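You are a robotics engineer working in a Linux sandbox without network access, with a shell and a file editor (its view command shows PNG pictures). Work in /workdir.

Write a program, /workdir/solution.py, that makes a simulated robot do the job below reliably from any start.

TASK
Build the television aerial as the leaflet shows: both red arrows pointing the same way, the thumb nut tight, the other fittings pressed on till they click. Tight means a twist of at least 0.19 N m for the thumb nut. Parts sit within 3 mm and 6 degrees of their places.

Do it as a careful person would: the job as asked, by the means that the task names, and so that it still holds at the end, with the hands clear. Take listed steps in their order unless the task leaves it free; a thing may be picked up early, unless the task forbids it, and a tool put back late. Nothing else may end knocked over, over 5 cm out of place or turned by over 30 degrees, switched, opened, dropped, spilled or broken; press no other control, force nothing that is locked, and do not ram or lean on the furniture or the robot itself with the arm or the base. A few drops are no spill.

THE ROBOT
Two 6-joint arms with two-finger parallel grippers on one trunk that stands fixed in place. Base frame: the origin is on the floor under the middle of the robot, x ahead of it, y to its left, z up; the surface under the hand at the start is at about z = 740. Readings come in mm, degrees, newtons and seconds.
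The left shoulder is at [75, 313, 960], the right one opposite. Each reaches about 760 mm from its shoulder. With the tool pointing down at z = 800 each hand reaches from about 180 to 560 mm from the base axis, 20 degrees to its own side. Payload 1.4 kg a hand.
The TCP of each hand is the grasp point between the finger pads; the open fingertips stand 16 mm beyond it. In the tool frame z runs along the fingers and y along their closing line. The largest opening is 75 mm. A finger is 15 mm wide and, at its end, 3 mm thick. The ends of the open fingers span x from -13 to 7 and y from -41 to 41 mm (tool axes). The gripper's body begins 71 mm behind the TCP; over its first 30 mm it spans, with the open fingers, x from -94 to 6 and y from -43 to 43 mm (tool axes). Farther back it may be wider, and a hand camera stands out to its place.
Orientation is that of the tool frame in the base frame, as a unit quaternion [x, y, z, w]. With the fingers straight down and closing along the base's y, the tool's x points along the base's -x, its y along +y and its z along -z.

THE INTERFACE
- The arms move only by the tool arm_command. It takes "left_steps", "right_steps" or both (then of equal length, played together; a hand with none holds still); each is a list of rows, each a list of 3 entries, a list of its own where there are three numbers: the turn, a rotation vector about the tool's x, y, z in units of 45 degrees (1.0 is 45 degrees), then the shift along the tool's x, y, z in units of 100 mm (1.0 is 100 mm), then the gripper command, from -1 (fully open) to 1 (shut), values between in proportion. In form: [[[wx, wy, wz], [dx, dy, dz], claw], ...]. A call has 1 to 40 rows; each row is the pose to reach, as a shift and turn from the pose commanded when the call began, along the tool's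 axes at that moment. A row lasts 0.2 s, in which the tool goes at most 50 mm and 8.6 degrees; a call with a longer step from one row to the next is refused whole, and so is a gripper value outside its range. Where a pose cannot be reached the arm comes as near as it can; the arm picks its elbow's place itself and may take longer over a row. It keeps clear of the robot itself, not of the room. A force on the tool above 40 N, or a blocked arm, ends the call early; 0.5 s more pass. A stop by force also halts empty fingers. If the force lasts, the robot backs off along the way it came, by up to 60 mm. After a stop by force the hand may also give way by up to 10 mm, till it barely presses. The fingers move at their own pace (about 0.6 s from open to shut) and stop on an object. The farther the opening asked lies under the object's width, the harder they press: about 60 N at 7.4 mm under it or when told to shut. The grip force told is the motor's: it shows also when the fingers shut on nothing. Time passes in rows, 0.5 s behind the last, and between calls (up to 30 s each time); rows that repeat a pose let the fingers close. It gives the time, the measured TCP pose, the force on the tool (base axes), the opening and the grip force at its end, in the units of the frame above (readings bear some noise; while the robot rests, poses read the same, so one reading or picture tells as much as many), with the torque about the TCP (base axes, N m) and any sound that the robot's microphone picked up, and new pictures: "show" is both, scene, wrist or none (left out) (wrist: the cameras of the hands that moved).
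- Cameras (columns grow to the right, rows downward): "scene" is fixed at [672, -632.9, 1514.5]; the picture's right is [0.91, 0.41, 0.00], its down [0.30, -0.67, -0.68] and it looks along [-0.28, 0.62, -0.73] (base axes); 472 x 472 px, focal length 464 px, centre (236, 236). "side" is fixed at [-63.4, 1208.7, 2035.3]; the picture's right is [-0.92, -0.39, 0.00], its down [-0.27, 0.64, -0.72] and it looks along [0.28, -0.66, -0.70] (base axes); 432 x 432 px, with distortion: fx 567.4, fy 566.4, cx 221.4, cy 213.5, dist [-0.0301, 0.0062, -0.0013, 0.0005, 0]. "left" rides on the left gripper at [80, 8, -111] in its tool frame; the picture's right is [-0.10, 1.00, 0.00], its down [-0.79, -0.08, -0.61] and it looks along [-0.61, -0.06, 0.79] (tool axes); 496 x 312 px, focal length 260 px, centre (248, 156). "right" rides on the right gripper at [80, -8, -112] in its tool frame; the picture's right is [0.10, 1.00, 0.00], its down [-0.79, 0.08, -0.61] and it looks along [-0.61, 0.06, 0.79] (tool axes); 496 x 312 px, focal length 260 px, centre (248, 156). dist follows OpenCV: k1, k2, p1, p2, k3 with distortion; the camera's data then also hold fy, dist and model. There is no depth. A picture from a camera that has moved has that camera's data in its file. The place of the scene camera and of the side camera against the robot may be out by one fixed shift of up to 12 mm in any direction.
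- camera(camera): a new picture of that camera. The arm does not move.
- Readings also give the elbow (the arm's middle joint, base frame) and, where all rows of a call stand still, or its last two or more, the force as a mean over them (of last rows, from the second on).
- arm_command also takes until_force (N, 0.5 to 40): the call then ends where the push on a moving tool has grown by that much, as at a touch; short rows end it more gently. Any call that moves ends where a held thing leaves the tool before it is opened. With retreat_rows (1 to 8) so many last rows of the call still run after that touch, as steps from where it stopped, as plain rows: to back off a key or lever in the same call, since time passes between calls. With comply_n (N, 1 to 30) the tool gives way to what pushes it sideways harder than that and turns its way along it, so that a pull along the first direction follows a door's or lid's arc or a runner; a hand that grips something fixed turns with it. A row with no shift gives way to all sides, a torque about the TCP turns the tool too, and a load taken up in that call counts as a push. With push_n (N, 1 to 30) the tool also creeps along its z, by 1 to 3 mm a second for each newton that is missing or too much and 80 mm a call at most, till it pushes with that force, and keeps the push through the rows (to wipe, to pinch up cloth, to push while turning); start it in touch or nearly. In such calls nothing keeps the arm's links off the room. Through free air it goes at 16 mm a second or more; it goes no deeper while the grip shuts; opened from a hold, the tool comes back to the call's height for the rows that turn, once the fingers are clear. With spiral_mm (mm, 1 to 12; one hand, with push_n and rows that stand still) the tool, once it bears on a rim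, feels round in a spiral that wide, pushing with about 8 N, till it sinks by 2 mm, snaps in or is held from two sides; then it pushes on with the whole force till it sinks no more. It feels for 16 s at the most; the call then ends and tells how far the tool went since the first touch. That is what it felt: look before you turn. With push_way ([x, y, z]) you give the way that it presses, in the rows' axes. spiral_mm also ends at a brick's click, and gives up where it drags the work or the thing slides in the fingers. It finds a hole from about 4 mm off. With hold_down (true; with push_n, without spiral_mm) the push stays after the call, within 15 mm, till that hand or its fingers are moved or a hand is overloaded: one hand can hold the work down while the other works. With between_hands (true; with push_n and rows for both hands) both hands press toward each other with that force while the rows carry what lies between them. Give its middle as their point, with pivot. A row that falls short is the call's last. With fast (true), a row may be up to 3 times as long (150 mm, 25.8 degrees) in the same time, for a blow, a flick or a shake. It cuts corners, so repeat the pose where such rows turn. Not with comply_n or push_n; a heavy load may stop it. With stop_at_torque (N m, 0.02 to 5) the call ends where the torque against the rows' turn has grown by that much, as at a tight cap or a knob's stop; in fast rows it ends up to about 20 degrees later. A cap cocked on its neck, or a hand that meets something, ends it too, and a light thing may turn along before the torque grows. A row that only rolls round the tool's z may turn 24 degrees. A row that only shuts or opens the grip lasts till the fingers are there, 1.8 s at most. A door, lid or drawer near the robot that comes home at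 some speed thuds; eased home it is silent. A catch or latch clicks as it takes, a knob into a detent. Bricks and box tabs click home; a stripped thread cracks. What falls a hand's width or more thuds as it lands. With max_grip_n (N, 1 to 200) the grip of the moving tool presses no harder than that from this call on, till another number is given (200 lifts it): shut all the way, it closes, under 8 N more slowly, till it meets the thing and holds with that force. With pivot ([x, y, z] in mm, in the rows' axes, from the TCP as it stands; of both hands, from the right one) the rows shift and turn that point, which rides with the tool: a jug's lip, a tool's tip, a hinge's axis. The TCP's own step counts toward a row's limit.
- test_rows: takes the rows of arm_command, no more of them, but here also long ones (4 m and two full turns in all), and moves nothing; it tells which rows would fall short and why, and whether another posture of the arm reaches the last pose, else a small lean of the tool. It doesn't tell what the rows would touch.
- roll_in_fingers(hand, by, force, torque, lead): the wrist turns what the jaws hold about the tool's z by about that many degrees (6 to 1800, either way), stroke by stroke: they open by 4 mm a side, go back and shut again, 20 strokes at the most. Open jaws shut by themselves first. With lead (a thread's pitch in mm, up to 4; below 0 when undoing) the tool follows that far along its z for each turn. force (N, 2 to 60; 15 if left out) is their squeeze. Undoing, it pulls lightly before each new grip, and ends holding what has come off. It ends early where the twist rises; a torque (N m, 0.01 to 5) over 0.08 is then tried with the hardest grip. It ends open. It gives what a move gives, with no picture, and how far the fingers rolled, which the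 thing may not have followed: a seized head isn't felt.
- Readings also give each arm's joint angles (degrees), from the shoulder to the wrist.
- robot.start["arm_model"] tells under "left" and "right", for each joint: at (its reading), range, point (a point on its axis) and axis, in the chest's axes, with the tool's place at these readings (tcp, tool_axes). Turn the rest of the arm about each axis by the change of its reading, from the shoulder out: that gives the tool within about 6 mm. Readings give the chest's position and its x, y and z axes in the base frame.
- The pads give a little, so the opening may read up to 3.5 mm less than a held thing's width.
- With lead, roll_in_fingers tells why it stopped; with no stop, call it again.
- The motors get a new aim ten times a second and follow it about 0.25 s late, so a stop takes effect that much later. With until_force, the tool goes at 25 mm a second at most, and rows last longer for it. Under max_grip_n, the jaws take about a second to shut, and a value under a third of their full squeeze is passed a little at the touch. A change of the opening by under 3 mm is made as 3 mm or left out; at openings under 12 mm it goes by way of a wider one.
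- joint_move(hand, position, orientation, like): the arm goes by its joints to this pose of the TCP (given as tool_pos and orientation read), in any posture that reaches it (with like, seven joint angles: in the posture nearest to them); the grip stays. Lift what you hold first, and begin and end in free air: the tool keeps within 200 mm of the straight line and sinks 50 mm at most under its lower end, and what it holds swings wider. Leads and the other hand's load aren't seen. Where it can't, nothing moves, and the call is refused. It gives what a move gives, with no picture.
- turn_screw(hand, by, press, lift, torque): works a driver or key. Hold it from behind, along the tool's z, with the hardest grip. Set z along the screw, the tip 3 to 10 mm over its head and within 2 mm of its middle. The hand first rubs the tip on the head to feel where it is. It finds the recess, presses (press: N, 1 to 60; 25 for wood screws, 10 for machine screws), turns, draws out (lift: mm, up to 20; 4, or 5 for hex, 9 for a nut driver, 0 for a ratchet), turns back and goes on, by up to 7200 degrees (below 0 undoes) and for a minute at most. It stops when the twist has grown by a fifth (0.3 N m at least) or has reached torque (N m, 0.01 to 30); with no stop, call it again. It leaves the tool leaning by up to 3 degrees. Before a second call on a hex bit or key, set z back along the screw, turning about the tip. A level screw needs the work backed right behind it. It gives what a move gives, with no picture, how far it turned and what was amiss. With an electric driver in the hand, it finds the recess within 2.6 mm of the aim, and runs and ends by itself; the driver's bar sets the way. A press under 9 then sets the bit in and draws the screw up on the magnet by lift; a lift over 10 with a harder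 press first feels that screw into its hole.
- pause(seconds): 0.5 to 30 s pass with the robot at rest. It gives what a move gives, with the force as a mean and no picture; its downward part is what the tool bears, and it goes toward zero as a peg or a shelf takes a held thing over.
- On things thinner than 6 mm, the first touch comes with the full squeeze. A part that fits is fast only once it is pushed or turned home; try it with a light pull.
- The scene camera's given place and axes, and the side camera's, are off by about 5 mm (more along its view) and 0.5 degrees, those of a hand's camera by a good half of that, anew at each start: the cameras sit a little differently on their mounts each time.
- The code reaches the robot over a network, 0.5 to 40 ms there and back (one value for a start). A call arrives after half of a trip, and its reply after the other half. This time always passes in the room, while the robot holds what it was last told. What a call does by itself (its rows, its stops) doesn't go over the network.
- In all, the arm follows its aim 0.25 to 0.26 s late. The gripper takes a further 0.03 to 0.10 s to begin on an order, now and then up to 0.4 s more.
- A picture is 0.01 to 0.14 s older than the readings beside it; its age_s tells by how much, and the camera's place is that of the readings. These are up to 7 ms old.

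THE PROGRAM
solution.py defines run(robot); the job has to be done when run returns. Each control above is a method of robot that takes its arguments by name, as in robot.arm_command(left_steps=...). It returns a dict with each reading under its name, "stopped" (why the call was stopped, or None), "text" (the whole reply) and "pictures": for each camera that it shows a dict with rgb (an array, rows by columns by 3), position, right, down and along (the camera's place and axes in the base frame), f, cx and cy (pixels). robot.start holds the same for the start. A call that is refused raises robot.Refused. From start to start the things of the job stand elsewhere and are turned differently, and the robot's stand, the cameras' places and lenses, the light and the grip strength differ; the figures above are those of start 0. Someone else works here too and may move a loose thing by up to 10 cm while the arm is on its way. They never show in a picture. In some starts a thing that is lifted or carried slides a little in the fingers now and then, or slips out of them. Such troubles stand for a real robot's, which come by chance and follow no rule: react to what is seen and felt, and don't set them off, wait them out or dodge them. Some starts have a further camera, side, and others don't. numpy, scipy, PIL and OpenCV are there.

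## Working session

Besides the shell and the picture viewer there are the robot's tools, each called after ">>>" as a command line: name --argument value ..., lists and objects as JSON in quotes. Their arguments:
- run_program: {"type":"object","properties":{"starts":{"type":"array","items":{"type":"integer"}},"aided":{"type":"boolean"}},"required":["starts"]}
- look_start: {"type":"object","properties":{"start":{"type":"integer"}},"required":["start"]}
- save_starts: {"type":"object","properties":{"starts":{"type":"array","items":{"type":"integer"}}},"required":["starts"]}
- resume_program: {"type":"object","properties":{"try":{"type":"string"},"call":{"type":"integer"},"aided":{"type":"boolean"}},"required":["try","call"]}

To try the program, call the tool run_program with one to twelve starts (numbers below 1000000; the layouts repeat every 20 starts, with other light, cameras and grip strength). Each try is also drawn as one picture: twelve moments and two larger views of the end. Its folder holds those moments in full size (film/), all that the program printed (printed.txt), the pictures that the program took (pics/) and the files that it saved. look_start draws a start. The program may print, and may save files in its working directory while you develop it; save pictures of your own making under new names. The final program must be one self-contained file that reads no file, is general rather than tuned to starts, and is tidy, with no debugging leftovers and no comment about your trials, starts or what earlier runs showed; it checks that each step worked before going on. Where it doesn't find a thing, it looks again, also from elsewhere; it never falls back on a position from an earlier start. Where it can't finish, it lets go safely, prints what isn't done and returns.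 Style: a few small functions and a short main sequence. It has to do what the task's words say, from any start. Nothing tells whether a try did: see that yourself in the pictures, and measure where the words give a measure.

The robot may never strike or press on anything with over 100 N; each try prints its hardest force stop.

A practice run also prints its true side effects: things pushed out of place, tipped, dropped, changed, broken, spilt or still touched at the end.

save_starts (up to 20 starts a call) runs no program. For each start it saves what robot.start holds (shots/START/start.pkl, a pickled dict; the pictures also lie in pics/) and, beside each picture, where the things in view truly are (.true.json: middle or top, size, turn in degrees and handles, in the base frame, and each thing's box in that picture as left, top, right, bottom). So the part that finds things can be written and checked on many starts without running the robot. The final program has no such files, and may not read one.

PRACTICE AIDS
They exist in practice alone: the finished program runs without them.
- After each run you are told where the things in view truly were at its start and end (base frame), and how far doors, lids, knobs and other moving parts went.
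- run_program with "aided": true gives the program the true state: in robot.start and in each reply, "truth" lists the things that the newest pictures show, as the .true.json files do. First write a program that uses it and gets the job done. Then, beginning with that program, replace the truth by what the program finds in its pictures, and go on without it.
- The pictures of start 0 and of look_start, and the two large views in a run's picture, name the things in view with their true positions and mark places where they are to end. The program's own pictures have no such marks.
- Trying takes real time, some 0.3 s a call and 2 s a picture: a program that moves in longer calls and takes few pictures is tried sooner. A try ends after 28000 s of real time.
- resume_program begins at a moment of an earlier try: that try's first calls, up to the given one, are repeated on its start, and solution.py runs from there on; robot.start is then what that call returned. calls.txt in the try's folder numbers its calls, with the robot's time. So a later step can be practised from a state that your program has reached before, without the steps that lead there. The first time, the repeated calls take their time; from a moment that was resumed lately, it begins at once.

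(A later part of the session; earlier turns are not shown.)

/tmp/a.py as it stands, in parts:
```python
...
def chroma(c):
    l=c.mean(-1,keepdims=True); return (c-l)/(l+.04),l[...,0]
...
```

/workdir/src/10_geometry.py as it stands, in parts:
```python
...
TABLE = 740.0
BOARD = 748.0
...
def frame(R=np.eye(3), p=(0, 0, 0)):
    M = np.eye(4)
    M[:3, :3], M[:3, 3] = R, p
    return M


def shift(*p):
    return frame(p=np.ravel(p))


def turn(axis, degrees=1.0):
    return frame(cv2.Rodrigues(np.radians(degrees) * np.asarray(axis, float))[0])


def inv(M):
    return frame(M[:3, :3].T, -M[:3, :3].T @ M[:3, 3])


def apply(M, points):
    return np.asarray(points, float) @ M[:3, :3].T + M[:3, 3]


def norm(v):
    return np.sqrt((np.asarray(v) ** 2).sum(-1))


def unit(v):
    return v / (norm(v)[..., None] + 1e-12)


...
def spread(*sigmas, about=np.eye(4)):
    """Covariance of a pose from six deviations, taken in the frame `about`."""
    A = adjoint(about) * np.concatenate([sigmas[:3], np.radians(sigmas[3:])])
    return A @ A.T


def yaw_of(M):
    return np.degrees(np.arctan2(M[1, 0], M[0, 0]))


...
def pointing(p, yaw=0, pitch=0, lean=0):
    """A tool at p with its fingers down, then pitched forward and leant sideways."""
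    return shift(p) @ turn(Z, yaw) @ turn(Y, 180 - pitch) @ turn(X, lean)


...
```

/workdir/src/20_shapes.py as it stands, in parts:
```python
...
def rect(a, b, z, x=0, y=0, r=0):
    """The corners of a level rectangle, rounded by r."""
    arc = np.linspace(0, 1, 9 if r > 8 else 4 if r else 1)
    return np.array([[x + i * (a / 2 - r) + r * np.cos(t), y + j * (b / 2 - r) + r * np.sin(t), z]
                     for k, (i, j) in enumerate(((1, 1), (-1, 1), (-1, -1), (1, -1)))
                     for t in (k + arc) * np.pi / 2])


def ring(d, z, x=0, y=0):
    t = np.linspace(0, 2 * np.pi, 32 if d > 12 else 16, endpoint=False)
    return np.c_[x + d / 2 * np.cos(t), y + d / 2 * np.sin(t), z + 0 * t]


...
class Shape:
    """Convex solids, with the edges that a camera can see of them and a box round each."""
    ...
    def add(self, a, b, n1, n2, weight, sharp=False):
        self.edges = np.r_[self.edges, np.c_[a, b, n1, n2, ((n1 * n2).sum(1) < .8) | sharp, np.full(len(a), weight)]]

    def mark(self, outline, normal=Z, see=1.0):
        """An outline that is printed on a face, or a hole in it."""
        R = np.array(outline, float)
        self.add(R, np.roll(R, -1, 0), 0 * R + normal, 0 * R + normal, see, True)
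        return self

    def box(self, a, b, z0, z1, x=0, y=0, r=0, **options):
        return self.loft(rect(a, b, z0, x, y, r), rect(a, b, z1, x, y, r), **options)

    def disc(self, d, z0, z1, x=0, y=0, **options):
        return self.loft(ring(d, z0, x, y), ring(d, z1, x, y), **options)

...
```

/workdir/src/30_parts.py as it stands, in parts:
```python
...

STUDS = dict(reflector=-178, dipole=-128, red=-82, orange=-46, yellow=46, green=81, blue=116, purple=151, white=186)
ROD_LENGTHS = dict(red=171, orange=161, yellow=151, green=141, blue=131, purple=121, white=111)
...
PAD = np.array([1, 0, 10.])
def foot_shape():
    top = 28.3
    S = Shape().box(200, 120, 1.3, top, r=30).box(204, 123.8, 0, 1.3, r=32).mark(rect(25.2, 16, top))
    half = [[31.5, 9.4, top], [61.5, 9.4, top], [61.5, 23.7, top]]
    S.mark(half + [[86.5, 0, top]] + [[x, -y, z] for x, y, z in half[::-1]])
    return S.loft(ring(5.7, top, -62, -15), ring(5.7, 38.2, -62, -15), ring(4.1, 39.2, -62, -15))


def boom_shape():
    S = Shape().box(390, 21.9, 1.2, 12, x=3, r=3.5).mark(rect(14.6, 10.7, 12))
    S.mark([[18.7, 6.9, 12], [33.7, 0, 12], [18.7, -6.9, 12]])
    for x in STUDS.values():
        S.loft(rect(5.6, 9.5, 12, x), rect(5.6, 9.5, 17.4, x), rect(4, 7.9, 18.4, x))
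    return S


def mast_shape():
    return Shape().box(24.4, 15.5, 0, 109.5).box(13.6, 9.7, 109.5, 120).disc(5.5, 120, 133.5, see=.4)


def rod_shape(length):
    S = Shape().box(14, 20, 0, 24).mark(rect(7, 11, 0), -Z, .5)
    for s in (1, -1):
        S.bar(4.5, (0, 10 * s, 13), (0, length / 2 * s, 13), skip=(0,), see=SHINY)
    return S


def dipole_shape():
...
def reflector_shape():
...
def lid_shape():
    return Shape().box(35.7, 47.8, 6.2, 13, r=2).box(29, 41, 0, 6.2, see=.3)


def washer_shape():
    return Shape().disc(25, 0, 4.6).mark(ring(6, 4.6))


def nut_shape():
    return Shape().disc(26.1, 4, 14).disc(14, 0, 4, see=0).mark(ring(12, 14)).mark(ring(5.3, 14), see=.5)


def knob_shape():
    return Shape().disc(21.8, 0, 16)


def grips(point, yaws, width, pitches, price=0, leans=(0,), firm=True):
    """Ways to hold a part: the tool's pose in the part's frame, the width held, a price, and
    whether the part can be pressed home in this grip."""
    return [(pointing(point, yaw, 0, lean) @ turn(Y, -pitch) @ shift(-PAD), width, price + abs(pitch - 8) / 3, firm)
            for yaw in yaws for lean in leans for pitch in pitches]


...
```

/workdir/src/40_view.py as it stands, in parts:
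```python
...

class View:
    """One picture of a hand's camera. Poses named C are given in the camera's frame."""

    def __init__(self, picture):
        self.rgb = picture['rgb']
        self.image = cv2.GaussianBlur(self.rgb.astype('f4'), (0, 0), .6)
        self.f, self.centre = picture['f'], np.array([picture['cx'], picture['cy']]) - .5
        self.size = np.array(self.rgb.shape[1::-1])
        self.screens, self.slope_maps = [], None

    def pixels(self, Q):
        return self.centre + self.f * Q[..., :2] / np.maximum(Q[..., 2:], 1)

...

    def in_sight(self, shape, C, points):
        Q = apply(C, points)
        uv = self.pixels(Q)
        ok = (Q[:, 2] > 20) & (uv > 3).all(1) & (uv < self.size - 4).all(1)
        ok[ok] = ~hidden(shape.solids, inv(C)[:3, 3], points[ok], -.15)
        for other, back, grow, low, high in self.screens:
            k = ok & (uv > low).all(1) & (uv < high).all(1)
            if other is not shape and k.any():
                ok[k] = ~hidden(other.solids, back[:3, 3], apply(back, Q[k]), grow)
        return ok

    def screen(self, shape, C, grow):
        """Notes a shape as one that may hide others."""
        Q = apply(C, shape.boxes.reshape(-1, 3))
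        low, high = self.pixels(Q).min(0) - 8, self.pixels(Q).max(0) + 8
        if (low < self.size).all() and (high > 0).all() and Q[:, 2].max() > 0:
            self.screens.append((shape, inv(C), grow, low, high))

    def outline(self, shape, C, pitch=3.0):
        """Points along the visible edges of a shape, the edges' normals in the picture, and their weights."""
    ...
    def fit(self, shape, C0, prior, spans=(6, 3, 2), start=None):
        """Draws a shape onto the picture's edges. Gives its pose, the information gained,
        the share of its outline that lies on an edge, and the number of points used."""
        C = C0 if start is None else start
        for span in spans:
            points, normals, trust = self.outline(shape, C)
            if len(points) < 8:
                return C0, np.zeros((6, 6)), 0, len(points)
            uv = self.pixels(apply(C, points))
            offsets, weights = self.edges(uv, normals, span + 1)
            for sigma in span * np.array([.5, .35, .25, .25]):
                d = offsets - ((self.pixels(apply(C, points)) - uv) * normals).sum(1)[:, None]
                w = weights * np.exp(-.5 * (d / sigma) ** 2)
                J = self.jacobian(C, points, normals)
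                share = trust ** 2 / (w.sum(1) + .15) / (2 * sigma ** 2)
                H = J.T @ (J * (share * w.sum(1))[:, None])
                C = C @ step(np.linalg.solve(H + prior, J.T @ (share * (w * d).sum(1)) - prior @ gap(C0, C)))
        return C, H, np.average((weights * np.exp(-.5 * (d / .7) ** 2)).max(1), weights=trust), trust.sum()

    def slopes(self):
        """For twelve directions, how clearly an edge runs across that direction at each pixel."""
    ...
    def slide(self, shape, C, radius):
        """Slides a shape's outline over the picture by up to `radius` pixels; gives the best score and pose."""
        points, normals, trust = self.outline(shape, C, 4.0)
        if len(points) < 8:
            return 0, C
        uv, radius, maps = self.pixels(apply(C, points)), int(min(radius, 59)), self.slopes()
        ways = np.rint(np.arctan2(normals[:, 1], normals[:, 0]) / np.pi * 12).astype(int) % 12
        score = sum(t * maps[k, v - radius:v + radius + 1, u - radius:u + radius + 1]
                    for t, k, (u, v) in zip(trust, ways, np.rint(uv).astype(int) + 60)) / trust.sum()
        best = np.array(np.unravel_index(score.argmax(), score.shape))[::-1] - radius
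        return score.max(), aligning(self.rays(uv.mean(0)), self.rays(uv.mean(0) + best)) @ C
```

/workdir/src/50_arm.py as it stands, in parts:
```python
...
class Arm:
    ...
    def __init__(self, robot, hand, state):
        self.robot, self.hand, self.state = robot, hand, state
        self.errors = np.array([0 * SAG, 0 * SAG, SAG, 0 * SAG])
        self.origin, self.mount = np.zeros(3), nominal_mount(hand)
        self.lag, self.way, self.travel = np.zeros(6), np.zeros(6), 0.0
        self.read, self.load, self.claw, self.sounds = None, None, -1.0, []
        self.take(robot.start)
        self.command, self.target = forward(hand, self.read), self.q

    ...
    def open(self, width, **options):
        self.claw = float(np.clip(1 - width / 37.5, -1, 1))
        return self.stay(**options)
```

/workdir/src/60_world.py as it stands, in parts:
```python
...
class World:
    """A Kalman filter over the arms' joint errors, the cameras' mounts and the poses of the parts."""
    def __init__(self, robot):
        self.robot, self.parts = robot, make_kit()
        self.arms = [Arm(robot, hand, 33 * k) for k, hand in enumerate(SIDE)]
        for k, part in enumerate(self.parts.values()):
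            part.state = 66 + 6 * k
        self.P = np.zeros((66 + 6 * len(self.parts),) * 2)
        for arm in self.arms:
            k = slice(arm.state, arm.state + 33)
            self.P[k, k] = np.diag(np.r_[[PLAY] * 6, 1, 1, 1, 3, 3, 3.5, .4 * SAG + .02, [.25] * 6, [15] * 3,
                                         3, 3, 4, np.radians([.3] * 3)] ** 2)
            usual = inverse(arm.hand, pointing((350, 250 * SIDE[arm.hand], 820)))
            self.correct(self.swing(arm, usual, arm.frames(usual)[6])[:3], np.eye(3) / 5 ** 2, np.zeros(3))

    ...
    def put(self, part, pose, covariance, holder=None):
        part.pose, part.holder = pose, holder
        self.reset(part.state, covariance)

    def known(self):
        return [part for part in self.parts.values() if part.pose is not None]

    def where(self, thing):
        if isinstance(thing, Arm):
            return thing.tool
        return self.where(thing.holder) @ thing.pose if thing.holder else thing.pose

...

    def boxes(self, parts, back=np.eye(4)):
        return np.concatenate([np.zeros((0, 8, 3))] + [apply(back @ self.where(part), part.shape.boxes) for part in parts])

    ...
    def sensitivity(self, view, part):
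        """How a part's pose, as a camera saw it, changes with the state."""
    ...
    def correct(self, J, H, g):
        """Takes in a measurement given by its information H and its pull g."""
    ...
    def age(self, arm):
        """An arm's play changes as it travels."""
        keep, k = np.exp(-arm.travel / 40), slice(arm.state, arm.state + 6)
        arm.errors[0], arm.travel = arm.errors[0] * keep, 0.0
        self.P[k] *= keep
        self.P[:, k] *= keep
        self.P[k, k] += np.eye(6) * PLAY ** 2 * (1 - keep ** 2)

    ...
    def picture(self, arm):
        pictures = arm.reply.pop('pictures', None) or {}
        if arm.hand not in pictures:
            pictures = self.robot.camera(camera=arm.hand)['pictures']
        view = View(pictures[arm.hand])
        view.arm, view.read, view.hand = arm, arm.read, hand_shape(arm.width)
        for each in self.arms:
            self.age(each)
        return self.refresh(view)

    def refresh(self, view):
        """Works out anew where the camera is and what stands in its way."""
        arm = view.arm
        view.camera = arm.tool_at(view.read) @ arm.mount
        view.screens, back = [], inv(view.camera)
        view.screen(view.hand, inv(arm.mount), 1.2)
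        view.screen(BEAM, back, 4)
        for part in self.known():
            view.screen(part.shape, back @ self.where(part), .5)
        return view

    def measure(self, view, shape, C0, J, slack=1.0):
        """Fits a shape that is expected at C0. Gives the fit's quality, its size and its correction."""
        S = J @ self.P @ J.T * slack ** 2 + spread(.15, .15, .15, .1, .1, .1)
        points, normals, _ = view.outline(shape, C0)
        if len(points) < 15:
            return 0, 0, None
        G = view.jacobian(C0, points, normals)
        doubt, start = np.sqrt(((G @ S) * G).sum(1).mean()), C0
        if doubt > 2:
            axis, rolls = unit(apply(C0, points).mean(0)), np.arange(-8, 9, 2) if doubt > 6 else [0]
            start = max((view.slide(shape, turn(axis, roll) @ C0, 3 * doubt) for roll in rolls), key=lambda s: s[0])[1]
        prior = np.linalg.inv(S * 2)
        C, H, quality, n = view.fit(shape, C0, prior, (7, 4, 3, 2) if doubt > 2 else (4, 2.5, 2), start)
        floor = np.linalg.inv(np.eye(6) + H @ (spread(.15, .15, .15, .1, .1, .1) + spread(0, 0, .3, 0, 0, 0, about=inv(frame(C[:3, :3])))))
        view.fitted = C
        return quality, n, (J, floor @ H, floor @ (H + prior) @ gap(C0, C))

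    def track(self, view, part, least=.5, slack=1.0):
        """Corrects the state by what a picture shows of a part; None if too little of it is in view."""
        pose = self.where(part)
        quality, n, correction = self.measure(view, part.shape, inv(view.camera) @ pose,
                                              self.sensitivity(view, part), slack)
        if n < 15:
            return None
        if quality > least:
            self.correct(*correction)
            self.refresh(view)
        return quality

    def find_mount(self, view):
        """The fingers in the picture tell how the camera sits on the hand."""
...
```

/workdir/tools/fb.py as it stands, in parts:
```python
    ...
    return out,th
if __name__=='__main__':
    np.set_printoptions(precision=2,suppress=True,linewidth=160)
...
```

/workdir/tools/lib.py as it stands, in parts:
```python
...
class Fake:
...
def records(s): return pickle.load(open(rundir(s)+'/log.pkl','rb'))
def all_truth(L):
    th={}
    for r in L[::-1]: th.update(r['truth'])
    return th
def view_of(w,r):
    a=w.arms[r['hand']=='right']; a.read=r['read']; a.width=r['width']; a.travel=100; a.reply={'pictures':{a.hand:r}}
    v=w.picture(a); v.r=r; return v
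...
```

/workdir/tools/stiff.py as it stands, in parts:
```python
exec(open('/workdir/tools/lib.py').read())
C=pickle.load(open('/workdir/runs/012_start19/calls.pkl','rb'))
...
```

```bash
cd /workdir && python - <<'E'
s=open('src/30_parts.py').read()
a=s.index('def grips(')
s=s[:a]+'''def fittings_board_shape():
    S = Shape().box(290, 220, 0, 7.5).box(39.8, 49.5, 7.5, 21.5, -55, 80.3)
    for y in (50, -10, -70):
        S.box(5, 5, 7.5, 12, -115, y, see=0)
    return S


def rod_board_shape():
    S = Shape().box(290.6, 180.5, 0, 7.5)
    for x in range(-126, 127, 42):
        S.box(5.6, 9.5, 7.5, 12, x, see=0)
    return S


def grips(point, yaws, width, pitches, price=0, leans=(0,), firm=True):
    """Ways to hold a part: the tool's pose in the part's frame, the width held, a price, and
    whether the part can be pressed home in this grip."""
    return [(pointing(point, yaw, 0, lean) @ turn(Y, -pitch) @ shift(-PAD), width, price + abs(pitch - 8) / 3, firm)
            for yaw in yaws for lean in leans for pitch in pitches]


# Colours as shares of the table's, each with the range of brightness that it is seen in.
GREY, BLACK, WOOD = ((.62, .65, .7), .25, .82), ((.15, .14, .13), 0, .3), ((.65, .48, .34), .2, .75)
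PAINT = dict(red=((.81, .26, .23), .1, .8), orange=((.97, .51, .17), .15, .9), yellow=((1.05, .89, .27), .2, 1.2),
             green=((.3, .56, .29), .08, .7), blue=((.33, .45, .79), .12, .9), purple=((.45, .3, .62), .1, .8),
             white=((.94, .94, .93), .35, 1.6))


class Part:
    """A thing of the kit. Its pose is given in the frame of the arm or part that holds it, if there is one."""

    def __init__(self, name, shape, symmetry, colours, falls=(), body=0):
        self.name, self.shape, self.colours, self.ways = name, shape, colours, []
        self.turns = np.array([turn(Z, a) for a in np.arange(symmetry) * 360 / symmetry])
        self.body = shape.boxes[body]
        self.middle = self.body.mean(0)
        self.rests = [self.resting(M) for M in (np.eye(4), *falls)]
        self.pose = self.holder = self.state = None
        self.base, self.seat, self.depth, self.force = None, None, 0, 0

    def resting(self, M):
        """The part turned by M, standing on z = 0 with its middle over the origin."""
        M = M @ shift(-self.middle)
        return shift(0, 0, -apply(M, self.shape.boxes)[..., 2].min()) @ M

    def lineage(self):
        return [self] + (self.holder.lineage() if isinstance(self.holder, Part) else [self.holder] if self.holder else [])


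def make_kit():
    SIDEWAYS, FORWARD, OVER = turn(X, 90), turn(Y, 90), turn(X, 180)
    parts = [
        Part('foot', foot_shape(), 1, [GREY, PAINT['red']]),
        Part('fittings board', fittings_board_shape(), 1, [WOOD]),
        Part('rod board', rod_board_shape(), 2, [WOOD]),
        Part('boom', boom_shape(), 1, [GREY, PAINT['red']], (SIDEWAYS, inv(SIDEWAYS), OVER)),
        Part('dipole', dipole_shape(), 2, [BLACK, PAINT['green']], (OVER, FORWARD)),
        Part('mast', mast_shape(), 2, [BLACK], (SIDEWAYS, FORWARD)),
        Part('reflector', reflector_shape(), 2, [BLACK], (FORWARD,), body=1),
        Part('knob', knob_shape(), 24, [((.25, .56, .58), .1, .9)], (SIDEWAYS, OVER)),
        Part('lid', lid_shape(), 2, [((.43, .44, .48), .1, .62)], (OVER,)),
        Part('nut', nut_shape(), 24, [((.28, .28, .29), 0, .45), PAINT['yellow']], (OVER, SIDEWAYS)),
        Part('washer', washer_shape(), 24, [((.86, .88, .91), .4, 3)])]
    parts += [Part(name, rod_shape(length), 2, [PAINT[name]], (FORWARD, OVER)) for name, length in ROD_LENGTHS.items()]
    kit = {part.name: part for part in parts}
    places = [('mast', 'foot', (0, 0, 8.3), 20, 28), ('knob', 'foot', (-62, -15, 28.5), 10.5, 24),
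              ('boom', 'mast', (0, 0, 109.5), 11, 0), ('washer', 'boom', (0, 0, 12), 12, 0), ('nut', 'boom', (0, 0, 16.6), 7.4, 0),
              ('lid', 'dipole', (0, 0, 17.4), 6.2, 24)] + [(name, 'boom', (x, 0, 12), 6.4, 24) for name, x in STUDS.items()]
    for name, base, seat, depth, force in places:
        kit[name].base, kit[name].seat, kit[name].depth, kit[name].force = kit[base], shift(seat), depth, force
    return kit
'''
s=s.replace('''.mark(rect(7, 11, 0), -Z, .5)
''','''.mark(rect(7, 11, 0), -Z, .7)
    seam = rect(14, 20, 7)
    for a, b in zip(seam, np.roll(seam, -1, 0)):
        side = unit((a + b) * [1, 1, 0])[None]
        S.add(a[None], b[None], side, side, .25, True)
''')
s=s.replace("return Shape().disc(21.8, 0, 16)","return Shape().disc(21.8, 0, 16).mark(ring(6.5, 0), -Z)")
open('src/30_parts.py','w').write(s)

s=open('src/40_view.py').read()
s=s.replace("weights=trust), trust.sum()\n\n    def slopes","weights=trust ** .5), (trust ** .5).sum()\n\n    def slopes")
s=s.replace('''        points, normals, trust = self.outline(shape, C, 4.0)
''','''        points, normals, trust = self.outline(shape, C, 4.0)
        trust = trust ** .5
''')
s=s.replace("self.screens, self.slope_maps = [], None","self.screens, self.slope_maps = [], None")
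s+='''
    def white(self):
        """The colour of the table, as the brightest grey that fills much of the picture."""
        colours = self.image[:self.size[1] // 2].reshape(-1, 3)
        colours = colours[np.ptp(colours, axis=1) < .25 * colours.max(1)]
        order = np.argsort(colours.sum(1))
        return np.median(colours[order[int(.7 * len(order)):int(.95 * len(order))]], 0)

    def likeness(self, colours, white):
        """How near each pixel comes to one of some colours."""
        hue, light = chroma(cv2.GaussianBlur(self.image, (0, 0), .8) / white)
        best = 0
        for colour, darkest, lightest in colours:
            own = chroma(np.array(colour, 'f4'))[0]
            share = np.clip(hue @ own / (own @ own + 1e-6), .75, 1.3)
            off = norm(hue - share[..., None] * own) / (.025 + .13 * norm(own) + .02 / (light + .01))
            lit = np.clip((light - darkest) / .08 + .5 + (darkest == 0), 0, 1) * np.clip((lightest - light) / .1 + .5, 0, 1)
            best = np.maximum(best, np.exp(-.5 * off ** 2) * lit)
        return best.astype('f4')

    def corners(self):
        """How much each pixel has edges of two directions about it."""
        maps = np.array([cv2.GaussianBlur(M, (0, 0), 4) for M in self.slopes()[:, 60:-60, 60:-60]])
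        return np.sqrt((maps[:6] * maps[6:]).max(0))

    def uncovered(self):
        """The pixels in which nothing known stands before the table."""
        rays = self.rays(np.stack(np.meshgrid(*(np.arange(1.5, n, 4) for n in self.size)), -1))
        drop = np.minimum(rays @ self.camera[2, :3], -.05)
        Q = rays * ((BOARD + 1 - self.camera[2, 3]) / drop)[..., None]
        mask = self.in_sight(Shape(), np.eye(4), Q.reshape(-1, 3)).reshape(drop.shape).astype('f4')
        return cv2.erode(cv2.resize(mask, tuple(self.size), interpolation=cv2.INTER_NEAREST), np.ones((3, 3)))
'''
s=s.replace('''class View:''','''def chroma(colours):
    light = colours.mean(-1, keepdims=True)
    return (colours - light) / (light + .04), light[..., 0]


class View:''')
open('src/40_view.py','w').write(s)

s=open('src/60_world.py').read()
s=s.replace('''            view.screen(part.shape, back @ self.where(part), .5)
''','''            view.screen(part.shape, back @ self.where(part), .5 if part.seat is not None else -1.5)
''')
s=s.replace('''        for each in self.arms:
            self.age(each)
        return self.refresh(view)
''','''        for each in self.arms:
            self.age(each)
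        arm.view = view
        return self.refresh(view)

    def recall(self, view):
        """Goes back to an earlier picture, when the arm's play was another."""
        if view is not view.arm.view:
            view.arm.view, view.arm.travel = view, np.inf
            self.age(view.arm)
        return self.refresh(view)

    def snapshot(self):
        return (self.P.copy(), [(arm.errors.copy(), arm.origin, arm.mount, arm.view) for arm in self.arms],
                [(part.pose, part.holder) for part in self.parts.values()])

    def go_back(self, snapshot):
        self.P = snapshot[0].copy()
        for arm, (errors, *others) in zip(self.arms, snapshot[1]):
            arm.errors, arm.origin, arm.mount, arm.view = errors.copy(), *others
        for part, (pose, holder) in zip(self.parts.values(), snapshot[2]):
            part.pose, part.holder = pose, holder
''')
s=s.replace('''        """Corrects the state by what a picture shows of a part; None if too little of it is in view."""
        pose = self.where(part)
        quality, n, correction = self.measure(view, part.shape, inv(view.camera) @ pose,
                                              self.sensitivity(view, part), slack)
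        if n < 15:
            return None
        if quality > least:
            self.correct(*correction)
            self.refresh(view)
        return quality
''','''        """Corrects the state by what a picture shows of a part. Gives the share of its outline
        that was found, and the number of points looked for."""
        self.recall(view)
        quality, n, correction = self.measure(view, part.shape, inv(view.camera) @ self.where(part),
                                              self.sensitivity(view, part), slack)
        if n < 12:
            return 0, 0
        if quality > least:
            self.correct(*correction)
            self.refresh(view)
        return quality, n
''')
s=s.replace("        view.fitted = C\n","").replace("if len(points) < 15:","if len(points) < 12:")
s=s.replace('''    def boxes(self, parts''','''    def ground(self, points):
        """The height of what a thing would lie on: the table, a board or the foot."""
        z = np.full(np.shape(points)[:-1], TABLE)
        for part in self.known():
            if part.seat is None and not part.holder:
                inside = (np.abs(apply(inv(part.pose), points))[..., :2] < part.body.max(0)[:2]).all(-1)
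                z = np.where(inside, TABLE + part.body[:, 2].max(), z)
        return z

    def boxes(self, parts''')
s=s.replace("        self.robot, self.parts = robot, make_kit()\n","        self.robot, self.parts, self.area = robot, make_kit(), None\n")
open('src/60_world.py','w').write(s)
s=open('src/50_arm.py').read()
s=s.replace("self.read, self.load, self.claw, self.sounds = None, None, -1.0, []","self.read, self.load, self.claw, self.sounds = None, None, -1.0, []\n        self.view = self.white = None")
open('src/50_arm.py','w').write(s)
E
cat > src/75_find.py <<'E'


# ---------------------------------------------------------------- finding things

CELL = 4.0
GRID = np.stack(np.meshgrid(np.arange(132, 760, CELL), np.arange(-660, 660, CELL), [0], indexing='ij'), -1)[:, :, 0]
FOUND = .52


def overhead(views, images, z):
    """The pictures, or maps made of them, as seen from straight above at a height."""
    total = weight = 0
    for view, image in zip(views, images):
        Q = apply(inv(view.camera), GRID + np.multiply.outer(z, Z))
        uv = view.pixels(Q).astype('f4')
        w = (cv2.remap(view.free, uv, None, cv2.INTER_NEAREST) * (300 / norm(Q)) ** 3)[..., None]
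        total, weight = total + w * cv2.remap(image, uv, None, cv2.INTER_LINEAR).reshape(*uv.shape[:2], -1), weight + w
    return (total / (weight + .03)).astype('f4')


def footprint(half, yaw):
    """A filter that weighs the inside of a turned rectangle against a band round it."""
    band = 8 + .4 * min(min(half), 30)
    span = np.arange(-np.ceil((norm(half) + band + 4) / CELL), np.ceil((norm(half) + band + 4) / CELL) + 1) * CELL
    points = np.stack(np.meshgrid(span, span, indexing='ij'), -1) @ turn(Z, yaw)[:2, :2]
    beyond = (np.abs(points) - half).max(-1)
    inside, outside = np.clip(-beyond / CELL, 0, 1), (beyond > 4) & (beyond < 4 + band)
    return inside / inside.sum() - .8 * outside / outside.sum()


def yaws_of(part, rest, fine):
    """The turns about the upright that make a resting part look different, in steps of `fine` mm at its ends."""
    upright = abs(rest[2, 2]) > .9
    period = 360 / len(part.turns) if upright else 360
    count = period / np.degrees(fine / norm(apply(rest, part.shape.boxes)[..., :2]).max())
    return np.linspace(0, period, 1 if period < 20 else int(np.clip(count, period / 20, period / 3)), endpoint=False)


def patches(world, part, views, rests, count):
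    """Places where the pictures have a part's colour and size. Gives each with the resting poses that suit it."""
    for view in views:
        view.free = world.recall(view).uncovered()
    colours, ground = [view.likeness(part.colours, view.arm.white) for view in views], world.ground(GRID)
    pale = part.colours[0][2] > 1.5
    busy = overhead(views, [view.corners() for view in views], ground + 6)[..., 0] if pale else None
    poses, scores = [], []
    for rest in rests:
        corners = apply(rest, part.body)
        low, high = corners.min(0), corners.max(0)
        n = int((high - low)[2] / 30) + 1
        solid = np.min([overhead(views, colours, ground + z) for z in np.linspace(low[2], high[2], 2 * n + 1)[1::2]], 0)
        for yaw in yaws_of(part, rest, 14):
            score = cv2.filter2D(solid, -1, footprint(high[:2], yaw), borderType=cv2.BORDER_CONSTANT)
            poses.append((rest, yaw))
            scores.append((score + .12 * solid[..., 0]) * busy if pale else score)
    scores = np.array(scores) * world.area
    best = scores.max(0)
    peaks = np.argwhere((best == cv2.dilate(best, np.ones((9, 9)))) & (best > .25 * best.max()))
    for i, j in sorted(peaks, key=lambda k: -best[tuple(k)])[:count]:
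        near = scores[:, max(i - 1, 0):i + 2, max(j - 1, 0):j + 2].max((1, 2))
        yield GRID[i, j] + ground[i, j] * Z, [pose for pose, score in zip(poses, near)
                                             if score > .85 * best[i, j] or norm(part.body - part.middle).max() < 60]


def seeing(views, part, pose):
    """The views that show a part in some pose, the best first."""
    def merit(view):
        return len(view.outline(part.shape, inv(view.camera) @ pose)[0])
    merits = [merit(view) for view in views]
    return [views[k] for k in np.argsort(merits)[::-1] if merits[k] > max(12, .5 * max(merits))]


def laid(world, part, view, C, rest):
    """A pose that was seen by a camera, moved along the line of sight till the part rests."""
    pose = view.camera @ C
    middle, eye = apply(pose, part.middle), view.camera[:3, 3]
    height = world.ground(middle) + apply(rest, part.middle)[2]
    middle = eye + (middle - eye) * (height - eye[2]) / (middle[2] - eye[2])
    return shift(*middle[:2], world.ground(middle)) @ turn(Z, yaw_of(pose @ inv(rest))) @ rest


def guesses(world, part, view, place, poses):
    """The resting poses near a place whose outlines match a picture best."""
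    back, radius = inv(view.camera), 14 * view.f / norm(place - view.camera[:3, 3])
    reach = norm(part.shape.boxes - part.middle).max()

    def tried(rest, yaw):
        return (*view.slide(part.shape, back @ shift(place) @ turn(Z, yaw) @ rest, radius), rest, yaw)

    found = []
    for rest in part.rests:
        coarse = sorted((tried(r, yaw) for r, yaw in poses if r is rest), key=lambda t: -t[0])
        for first in [t for k, t in enumerate(coarse[:4]) if all(abs((t[3] - u[3] + 180) % 360 - 180) > 45 for u in coarse[:k])]:
            steps = np.degrees(np.array([-7, -3.5, 3.5, 7]) / reach) * (len(coarse) > 1 or reach > 60)
            found.append(max([first] + [tried(rest, first[3] + step) for step in steps if step], key=lambda t: t[0]))
    return [(score, laid(world, part, view, C, rest)) for score, C, rest, _ in found]


def doubt(part, pose, level, height, tilt, yaw):
    """The covariance of a part's pose from deviations of its middle and of its turn, in the room's axes."""
    return spread(level, level, height, tilt, tilt, yaw, about=shift(part.middle) @ frame(pose[:3, :3].T))


def weigh(world, part, views, trials):
    """Fits a part to pictures from several first poses, and keeps the fit that explains most."""
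    before, results = world.snapshot(), []
    for pose, covariance, favour in trials:
        world.put(part, pose, covariance)
        quality, n = np.array([world.track(view, part, .4) for view in views]).T
        results.append(((quality - .4) @ n * favour, quality @ n / (n.sum() + 1e-6), world.snapshot()))
        world.go_back(before)
    _, quality, after = max(results, key=lambda r: r[0], default=(0, 0, None))
    if quality > FOUND:
        world.go_back(after)
    return quality


def find(world, part, views, rests=None, count=8, level=4):
    """Searches pictures for a part. True if it was found."""
    part.pose = part.holder = None
    found = []
    for place, poses in patches(world, part, views, rests or part.rests, count):
        for view in seeing(views, part, shift(place) @ turn(Z, poses[0][1]) @ poses[0][0])[:1]:
            found += guesses(world, part, view, place, poses)
    found.sort(key=lambda f: -f[0])
    before, best = world.snapshot(), (FOUND, None)
    for score, pose in found[:6]:
        if score > .6 * found[0][0]:
            quality = weigh(world, part, seeing(views, part, pose)[:3], [(pose, doubt(part, pose, level, .7, .7, 3), 1)])
            best = max(best, (quality, world.snapshot()), key=lambda b: b[0])
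            world.go_back(before)
    world.go_back(best[1] or before)
    return best[1] is not None
E
cat > /tmp/b.py <<'E'
exec(open('/workdir/tools/lib.py').read())
import time,sys
def report(w,th,n,ok,t0):
    p=w.parts[n]
    if not ok: return f'{n[:4]}:MISS'
    if n not in th: return f'{n[:4]}:{p.pose[0,3]:.0f},{p.pose[1,3]:.0f},{yaw_of(p.pose):.0f}'
    t=th[n]; B=p.shape.boxes.reshape(-1,3); c=apply(p.pose,(B.min(0)+B.max(0))/2); d=norm((c-t['centre'])[:2]); tilt=np.degrees(np.arccos(np.clip(p.pose[2,2],-1,1)))
    per=360/len(p.turns); dy=(yaw_of(p.pose)-t['yaw']+per/2)%per-per/2
    bad=d>12 or abs(tilt-t['tilt'])>40 or (not t['tilt'] and abs(dy)>8 and per>20)
    return f'{n[:4]}:'+(f'BAD({d:.0f},T{tilt:.0f}/{t["tilt"]},y{dy:.0f})' if bad else f'{d:.0f}')
for s in map(int,sys.argv[1:]):
    L=records(s); th=all_truth(L); w=World(Fake(0,s)); V=[]; t0=time.time()
    for r in L:
        if r['tag'] in('start','survey'):
            v=view_of(w,r); w.find_mount(v)
            if r['tag']=='survey': V.append(v)
    for a in w.arms: a.white=np.median([v.white() for v in V if v.arm is a],0)
    w.area=np.ones(GRID.shape[:2]); out=[]
    foot=w.parts['foot']
    for v in (V[2],V[3],V[8],V[9]):
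        ok=find(w,foot,[v],level=30,count=2)
        if ok: break
    out.append(report(w,th,'foot',ok,t0))
    for v in seeing(V,foot,foot.pose): w.track(v,foot)
    out.append(report(w,th,'foot',ok,t0))
    for n,p in list(w.parts.items())[1:]:
        ok=find(w,p,V,p.rests[:1] if n in('boom','mast','dipole','reflector','lid','nut') else None,count=2 if 'board' in n or n=='boom' else 8,level=10 if 'board' in n else 4)
        if ok and p.seat is None:
            for v in V: w.track(v,p)
        out.append(report(w,th,n,ok,t0))
        if n=='rod board':
            B=w.boxes([w.parts['rod board'],w.parts['fittings board']]).reshape(-1,3); lo,hi=B.min(0),B.max(0)
            w.area=((GRID>lo-[45,60,0])&(GRID<hi+[110,40,0]))[...,:2].all(-1)
    print(s,round(time.time()-t0),' '.join(out),flush=True)
E
export OMP_NUM_THREADS=1 OPENBLAS_NUM_THREADS=1; (python /tmp/b.py 20 22 24 > /tmp/o1 2>&1 & python /tmp/b.py 21 23 38 > /tmp/o2 2>&1; wait); cat /tmp/o1 /tmp/o2
```

```text
20 31 foot:BAD(15,T0/0,y-4) foot:8 fitt:461,-286,-3 rod :436,373,-178 boom:8 dipo:10 mast:BAD(191,T1/0,y-89) refl:MISS knob:MISS lid:10 nut:11 wash:9 red:BAD(123,T0/0,y-0) oran:6 yell:4 gree:4 blue:3 purp:4 whit:BAD(695,T90/73,y21)
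22 31 foot:10 foot:2 fitt:438,-220,-0 rod :440,428,-178 boom:4 dipo:1 mast:MISS refl:1 knob:4 lid:4 nut:3 wash:3 red:BAD(125,T1/0,y-0) oran:4 yell:3 gree:4 blue:4 purp:4 whit:MISS
24 30 foot:BAD(16,T1/0,y6) foot:BAD(28,T1/0,y0) fitt:337,-202,-0 rod :350,445,177 boom:BAD(30,T1/0,y-1) dipo:BAD(26,T0/0,y-1) mast:MISS refl:BAD(24,T0/0,y-1) knob:BAD(28,T0/0,y7) lid:BAD(26,T0/0,y-1) nut:BAD(28,T0/0,y0) wash:BAD(28,T0/0,y0) red:BAD(30,T90/90,y-33) oran:BAD(172,T90/0,y-87) yell:BAD(123,T90/90,y-11) gree:MISS blue:BAD(32,T0/0,y-2) purp:BAD(29,T0/0,y-2) whit:BAD(27,T90/90,y60)
21 30 foot:BAD(15,T0/0,y-174) foot:BAD(5,T0/0,y-180) fitt:489,-221,-0 rod :484,459,-0 boom:5 dipo:3 mast:BAD(195,T0/0,y86) refl:MISS knob:4 lid:5 nut:5 wash:4 red:BAD(121,T0/90,y-0) oran:BAD(5,T180/0,y-1) yell:4 gree:5 blue:4 purp:5 whit:BAD(660,T90/90,y-25)
23 30 foot:1 foot:2 fitt:333,-328,-0 rod :336,339,-6 boom:2 dipo:1 mast:MISS refl:2 knob:BAD(3,T180/0,y2) lid:2 nut:2 wash:2 red:2 oran:2 yell:2 gree:2 blue:3 purp:2 whit:4
38 30 foot:2 foot:3 fitt:335,-333,-2 rod :316,346,176 boom:3 dipo:3 mast:MISS refl:3 knob:5 lid:4 nut:4 wash:4 red:1 oran:2 yell:2 gree:2 blue:2 purp:2 whit:3
```

```bash
cd /workdir && python - <<'E'
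s=open('src/40_view.py').read()
s=s.replace("(.025 + .13 * norm(own) + .02 / (light + .01))","(.025 + .09 * norm(own) + .02 / (light + .01))").replace("own + 1e-6), .75, 1.3)","own + 1e-6), .7, 1.35)")
open('src/40_view.py','w').write(s)
s=open('src/30_parts.py').read()
s=s.replace("def __init__(self, name, shape, symmetry, colours, falls=(), body=0):","def __init__(self, name, shape, symmetry, colours, falls=(), body=0, arrow=None):")
s=s.replace("self.name, self.shape, self.colours, self.ways = name, shape, colours, []","self.name, self.shape, self.colours, self.arrow, self.ways = name, shape, colours, arrow, []")
s=s.replace("[GREY, PAINT['red']]),","[GREY, PAINT['red']], arrow=(58, 0, 28.4)),").replace("(SIDEWAYS, inv(SIDEWAYS), OVER)),","(SIDEWAYS, inv(SIDEWAYS), OVER), arrow=(23.7, 0, 12.1)),")
open('src/30_parts.py','w').write(s)
s=open('src/75_find.py').read()
s=s.replace('''GRID = np.stack(np.meshgrid(np.arange(132, 760, CELL), np.arange(-660, 660, CELL), [0], indexing='ij'), -1)[:, :, 0]
FOUND = .52


def overhead(views, images, z):
    """The pictures, or maps made of them, as seen from straight above at a height."""
''','''FOUND = .52


def grid(low, high):
    return np.stack(np.meshgrid(*(np.arange(a, b, CELL) for a, b in zip(low[:2], high[:2])), [0], indexing='ij'), -1)[:, :, 0]


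def overhead(views, images, points):
    """The pictures, or maps made of them, read off at a grid of points."""
''').replace("GRID + np.multiply.outer(z, Z))","points)")
a=s.index('def patches'); b=s.index('def seeing')
s=s[:a]+'''def patches(world, part, views, area, rests):
    """Places in an area where the pictures have a part's colour and size, the likeliest first.
    Gives each with the resting poses that suit it."""
    size = norm(part.body - part.middle)[0]
    points = grid(area[0] - size - 20, area[1] + size + 20)
    points[..., 2] = world.ground(points)
    for view in views:
        view.free = world.recall(view).uncovered()
    colours = [view.likeness(part.colours, view.arm.white) for view in views]
    pale = part.colours[0][2] > 1.5
    busy = overhead(views, [view.corners() for view in views], points + 6 * Z)[..., 0] if pale else None
    poses, scores = [], []
    for rest in rests:
        corners = apply(rest, part.body)
        low, high = corners.min(0), corners.max(0)
        levels = np.linspace(low[2], high[2], 2 * int((high - low)[2] / 30) + 3)[1::2]
        solid = np.min([overhead(views, colours, points + z * Z) for z in levels], 0)[..., 0]
        for yaw in yaws_of(part, rest, 14):
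            score = cv2.filter2D(solid, -1, footprint(high[:2], yaw), borderType=cv2.BORDER_CONSTANT)
            poses.append((rest, yaw))
            scores.append((score + .12 * solid) * busy if pale else score)
    scores = np.array(scores) * ((points[..., :2] > area[0]) & (points[..., :2] < area[1])).all(-1)
    best = scores.max(0)
    peaks = np.argwhere((best == cv2.dilate(best, np.ones((9, 9)))) & (best > .3 * best.max()))
    for i, j in sorted(peaks, key=lambda k: -best[tuple(k)])[:8 if size < 60 else 2]:
        near = scores[:, max(i - 1, 0):i + 2, max(j - 1, 0):j + 2].max((1, 2))
        yield points[i, j], [pose for pose, score in zip(poses, near) if score > .85 * best[i, j] or size < 60]


'''+s[b:]
a=s.index('def weigh')
s=s[:a]+'''def hue_match(world, part, views):
    """How far the pictures have the part's colour where it is thought to be, and red where its arrow is."""
    inner = part.middle + .5 * (part.body - part.middle)
    shares = []
    for points, colours in ((inner, part.colours), ([part.arrow] if part.arrow else [], [PAINT['red']])):
        seen = []
        for view in views if len(points) else ():
            C = inv(world.refresh(view).camera) @ world.where(part)
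            ok = view.in_sight(part.shape if points is not inner else Shape(), C, np.array(points), part.shape)
            seen += list(likeness(view.colours(view.pixels(apply(C, points))[None])[0] / view.arm.white, colours)[ok])
        shares.append(min(1, np.mean(seen) / .4) if seen else 1)
    return .6 + .4 * min(shares)


def weigh(world, part, views, trials):
    """Fits a part to pictures from several first poses, and keeps the fit that explains most, if that is good."""
    before, results = world.snapshot(), []
    for pose, covariance, favour in trials:
        world.put(part, pose, covariance)
        quality, n = np.array([world.track(view, part, .4) for view in views]).T
        quality = quality * hue_match(world, part, views)
        results.append(((quality - .4) @ n * favour, quality @ n / (n.sum() + 1e-6), world.snapshot()))
        world.go_back(before)
    _, quality, after = max(results, key=lambda r: r[0], default=(0, 0, None))
    if quality > FOUND:
        world.go_back(after)
    return quality


def find(world, part, views, area, rests=None, level=4):
    """Searches an area, given by two corners, for a part in some pictures. True if it was found."""
    part.pose = part.holder = None
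    found = []
    for place, poses in patches(world, part, views, np.array(area), rests or part.rests):
        for view in seeing(views, part, shift(place) @ turn(Z, poses[0][1]) @ poses[0][0])[:1]:
            found += guesses(world, part, view, place, poses)
    found.sort(key=lambda f: -f[0])
    before, best = world.snapshot(), (FOUND, None)
    for score, pose in found[:8]:
        shown = seeing(views, part, pose)[:3]
        if score > .55 * found[0][0] and shown:
            quality = weigh(world, part, shown, [(pose, doubt(part, pose, level, .7, .7, 3), 1)])
            best = max(best, (quality + .02 * pose[2, 2] * (quality > FOUND), world.snapshot()), key=lambda b: b[0])
            world.go_back(before)
    world.go_back(best[1] or before)
    return part.pose is not None
'''
s=s.replace("colours = [view.likeness(part.colours, view.arm.white) for view in views]","colours = [likeness(cv2.GaussianBlur(view.image, (0, 0), .8) / view.arm.white, part.colours) for view in views]")
open('src/75_find.py','w').write(s)
s=open('src/40_view.py').read()
a=s.index('    def likeness'); b=s.index('    def corners')
body=s[a:b]; s=s[:a]+s[b:]
s=s.replace('''class View:''','''def likeness(pixels, colours):
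    """How near each pixel comes to one of some colours."""
    (hue, light), best = chroma(pixels), 0
    for colour, darkest, lightest in colours:
        own = chroma(np.array(colour, 'f4'))[0]
        share = np.clip(hue @ own / (own @ own + 1e-6), .7, 1.35)
        off = norm(hue - share[..., None] * own) / (.025 + .09 * norm(own) + .02 / (light + .01))
        lit = np.clip((light - darkest) / .08 + .5 + (darkest == 0), 0, 1) * np.clip((lightest - light) / .1 + .5, 0, 1)
        best = np.maximum(best, np.exp(-.5 * off ** 2) * lit)
    return best.astype('f4')


class View:''')
s=s.replace("def in_sight(self, shape, C, points):","def in_sight(self, shape, C, points, clear=None):").replace("if other is not shape and k.any():","if other is not shape and other is not clear and k.any():")
open('src/40_view.py','w').write(s)
E
cat > /tmp/b.py <<'E'
exec(open('/workdir/tools/lib.py').read())
import time,sys
def centre(p):
    B=p.shape.boxes.reshape(-1,3); return apply(p.pose,(B.min(0)+B.max(0))/2)
def report(w,th,n,off):
    p=w.parts[n]
    if p.pose is None: return f'{n[:4]}:MISS'
    if n not in th: return ''
    t=th[n]; d=norm((centre(p)-off-t['centre'])[:2]); tilt=np.degrees(np.arccos(np.clip(p.pose[2,2],-1,1)))
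    per=360/len(p.turns); dy=(yaw_of(p.pose)-t['yaw']+per/2)%per-per/2
    bad=d>12 or abs(tilt-t['tilt'])>40 or (not t['tilt'] and abs(dy)>8 and per>20)
    return f'{n[:4]}:'+(f'BAD({d:.0f},T{tilt:.0f}/{t["tilt"]},y{dy:.0f})' if bad else f'{d:.0f}')
def survey(s):
    L=records(s); th=all_truth(L); w=World(Fake(0,s)); V=[]; t0=time.time()
    for r in L:
        if r['tag'] in('start','survey'):
            v=view_of(w,r); w.find_mount(v)
            if r['tag']=='survey': V.append(v)
    for a in w.arms: a.white=np.median([v.white() for v in V if v.arm is a],0)
    K=w.parts; foot=K['foot']
    for v in (V[3],V[9],V[2],V[8]):
        if find(w,foot,[v],((200,-250),(680,300)),level=30): break
    for v in seeing(V,foot,foot.pose): w.track(v,foot)
    for n,a,area in (('fittings board',1,((250,-560),(650,-100))),('rod board',0,((250,100),(650,560)))):
        if find(w,K[n],V[6*a:6*a+6],area,level=15):
            for v in V: w.track(v,K[n]); w.track(v,foot)
    around=lambda p,m:(lambda B:(B.min(0)[:2]-m,B.max(0)[:2]+m))(w.boxes([K[q] for q in p]).reshape(-1,3))
    for n,p in list(K.items())[3:]:
        area=around(['fittings board','rod board'],30) if n=='boom' else around(['rod board'],100) if n in ROD_LENGTHS else around(['fittings board'],60)
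        find(w,p,V,area,p.rests[:1] if n in('boom','mast','dipole','reflector','lid','nut') else None)
    off=centre(foot)-th['foot']['centre']
    print(s,round(time.time()-t0),off[:2].round(),' '.join(report(w,th,n,off) for n in K),flush=True)
    return w,V,th
if __name__=='__main__':
  for s in map(int,sys.argv[1:]): survey(s)
E
cat > par <<'E'
#!/bin/bash
# par script args... : splits args over two processes
export OMP_NUM_THREADS=1 OPENBLAS_NUM_THREADS=1
s=$1; shift; a=(); b=(); k=0; for x in "$@"; do if ((k++%2)); then b+=($x); else a+=($x); fi; done
python $s ${a[@]} > /tmp/o1 2>&1 & python $s ${b[@]} > /tmp/o2 2>&1; wait; cat /tmp/o1 /tmp/o2
E
chmod +x par; ./par /tmp/b.py $(seq 20 39)
```

```text
20 22 [-5. -4.] foot:0   boom:2 dipo:2 mast:BAD(195,T0/0,y-89) refl:MISS knob:BAD(2,T90/32,y6) lid:2 nut:2 wash:1 red:3 oran:3 yell:3 gree:3 blue:3 purp:3 whit:MISS
22 21 [-0.  2.] foot:0   boom:4 dipo:3 mast:MISS refl:3 knob:4 lid:3 nut:3 wash:2 red:1 oran:2 yell:1 gree:2 blue:2 purp:2 whit:2
24 19 [-2. -2.] foot:0   boom:2 dipo:1 mast:MISS refl:2 knob:3 lid:2 nut:2 wash:2 red:3 oran:3 yell:3 gree:2 blue:4 purp:2 whit:MISS
26 21 [-3. -0.] foot:0   boom:2 dipo:2 mast:MISS refl:2 knob:3 lid:3 nut:3 wash:4 red:4 oran:3 yell:4 gree:3 blue:4 purp:3 whit:BAD(347,T89/69,y14)
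28 14 [0. 3.] foot:0   boom:1 dipo:0 mast:MISS refl:1 knob:MISS lid:1 nut:0 wash:0 red:2 oran:1 yell:1 gree:1 blue:2 purp:1 whit:MISS
30 14 [-6. -3.] foot:0   boom:3 dipo:1 mast:MISS refl:1 knob:1 lid:1 nut:1 wash:1 red:3 oran:4 yell:4 gree:4 blue:4 purp:3 whit:4
32 18 [-4.  0.] foot:0   boom:1 dipo:1 mast:MISS refl:3 knob:2 lid:2 nut:1 wash:2 red:1 oran:3 yell:1 gree:3 blue:1 purp:2 whit:5
34 16 [-1.  1.] foot:0   boom:3 dipo:2 mast:MISS refl:2 knob:5 lid:2 nut:2 wash:2 red:2 oran:2 yell:1 gree:2 blue:1 purp:2 whit:4
36 15 [-3.  2.] foot:0   boom:2 dipo:MISS mast:MISS refl:3 knob:1 lid:2 nut:2 wash:2 red:1 oran:2 yell:0 gree:2 blue:1 purp:2 whit:3
38 16 [-3. -2.] foot:0   boom:1 dipo:0 mast:MISS refl:1 knob:2 lid:1 nut:2 wash:2 red:2 oran:1 yell:2 gree:1 blue:2 purp:1 whit:1
21 22 [-1. -0.] foot:0   boom:2 dipo:1 mast:BAD(198,T0/0,y85) refl:MISS knob:1 lid:2 nut:2 wash:1 red:2 oran:2 yell:2 gree:3 blue:3 purp:2 whit:1
23 21 [0. 2.] foot:0   boom:0 dipo:3 mast:MISS refl:3 knob:1 lid:2 nut:3 wash:2 red:1 oran:2 yell:1 gree:1 blue:1 purp:1 whit:3
25 23 [-4.  0.] foot:0   boom:1 dipo:2 mast:MISS refl:3 knob:4 lid:2 nut:1 wash:1 red:1 oran:2 yell:1 gree:2 blue:1 purp:2 whit:3
27 19 [-4. 13.] foot:0   boom:3 dipo:8 mast:MISS refl:8 knob:8 lid:7 nut:5 wash:6 red:3 oran:4 yell:5 gree:3 blue:MISS purp:3 whit:7
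29 15 [5. 1.] foot:0   boom:BAD(77,T5/0,y4) dipo:4 mast:MISS refl:4 knob:4 lid:4 nut:3 wash:3 red:1 oran:3 yell:1 gree:2 blue:2 purp:3 whit:2
31 15 [-1.  2.] foot:0   boom:2 dipo:MISS mast:MISS refl:3 knob:2 lid:2 nut:2 wash:2 red:1 oran:1 yell:1 gree:2 blue:0 purp:1 whit:2
33 16 [-0. -3.] foot:0   boom:5 dipo:5 mast:MISS refl:5 knob:4 lid:6 nut:6 wash:5 red:5 oran:4 yell:4 gree:5 blue:4 purp:5 whit:MISS
35 14 [-2.  3.] foot:0   boom:MISS dipo:MISS mast:2 refl:1 knob:2 lid:2 nut:1 wash:1 red:2 oran:3 yell:1 gree:2 blue:2 purp:2 whit:1
37 14 [10. 11.] foot:0   boom:6 dipo:MISS mast:1 refl:MISS knob:3 lid:3 nut:4 wash:3 red:11 oran:9 yell:11 gree:11 blue:MISS purp:11 whit:11
39 16 [-4. -1.] foot:0   boom:1 dipo:2 mast:MISS refl:2 knob:MISS lid:1 nut:2 wash:2 red:1 oran:2 yell:1 gree:1 blue:1 purp:1 whit:BAD(272,T90/0,y15)
```

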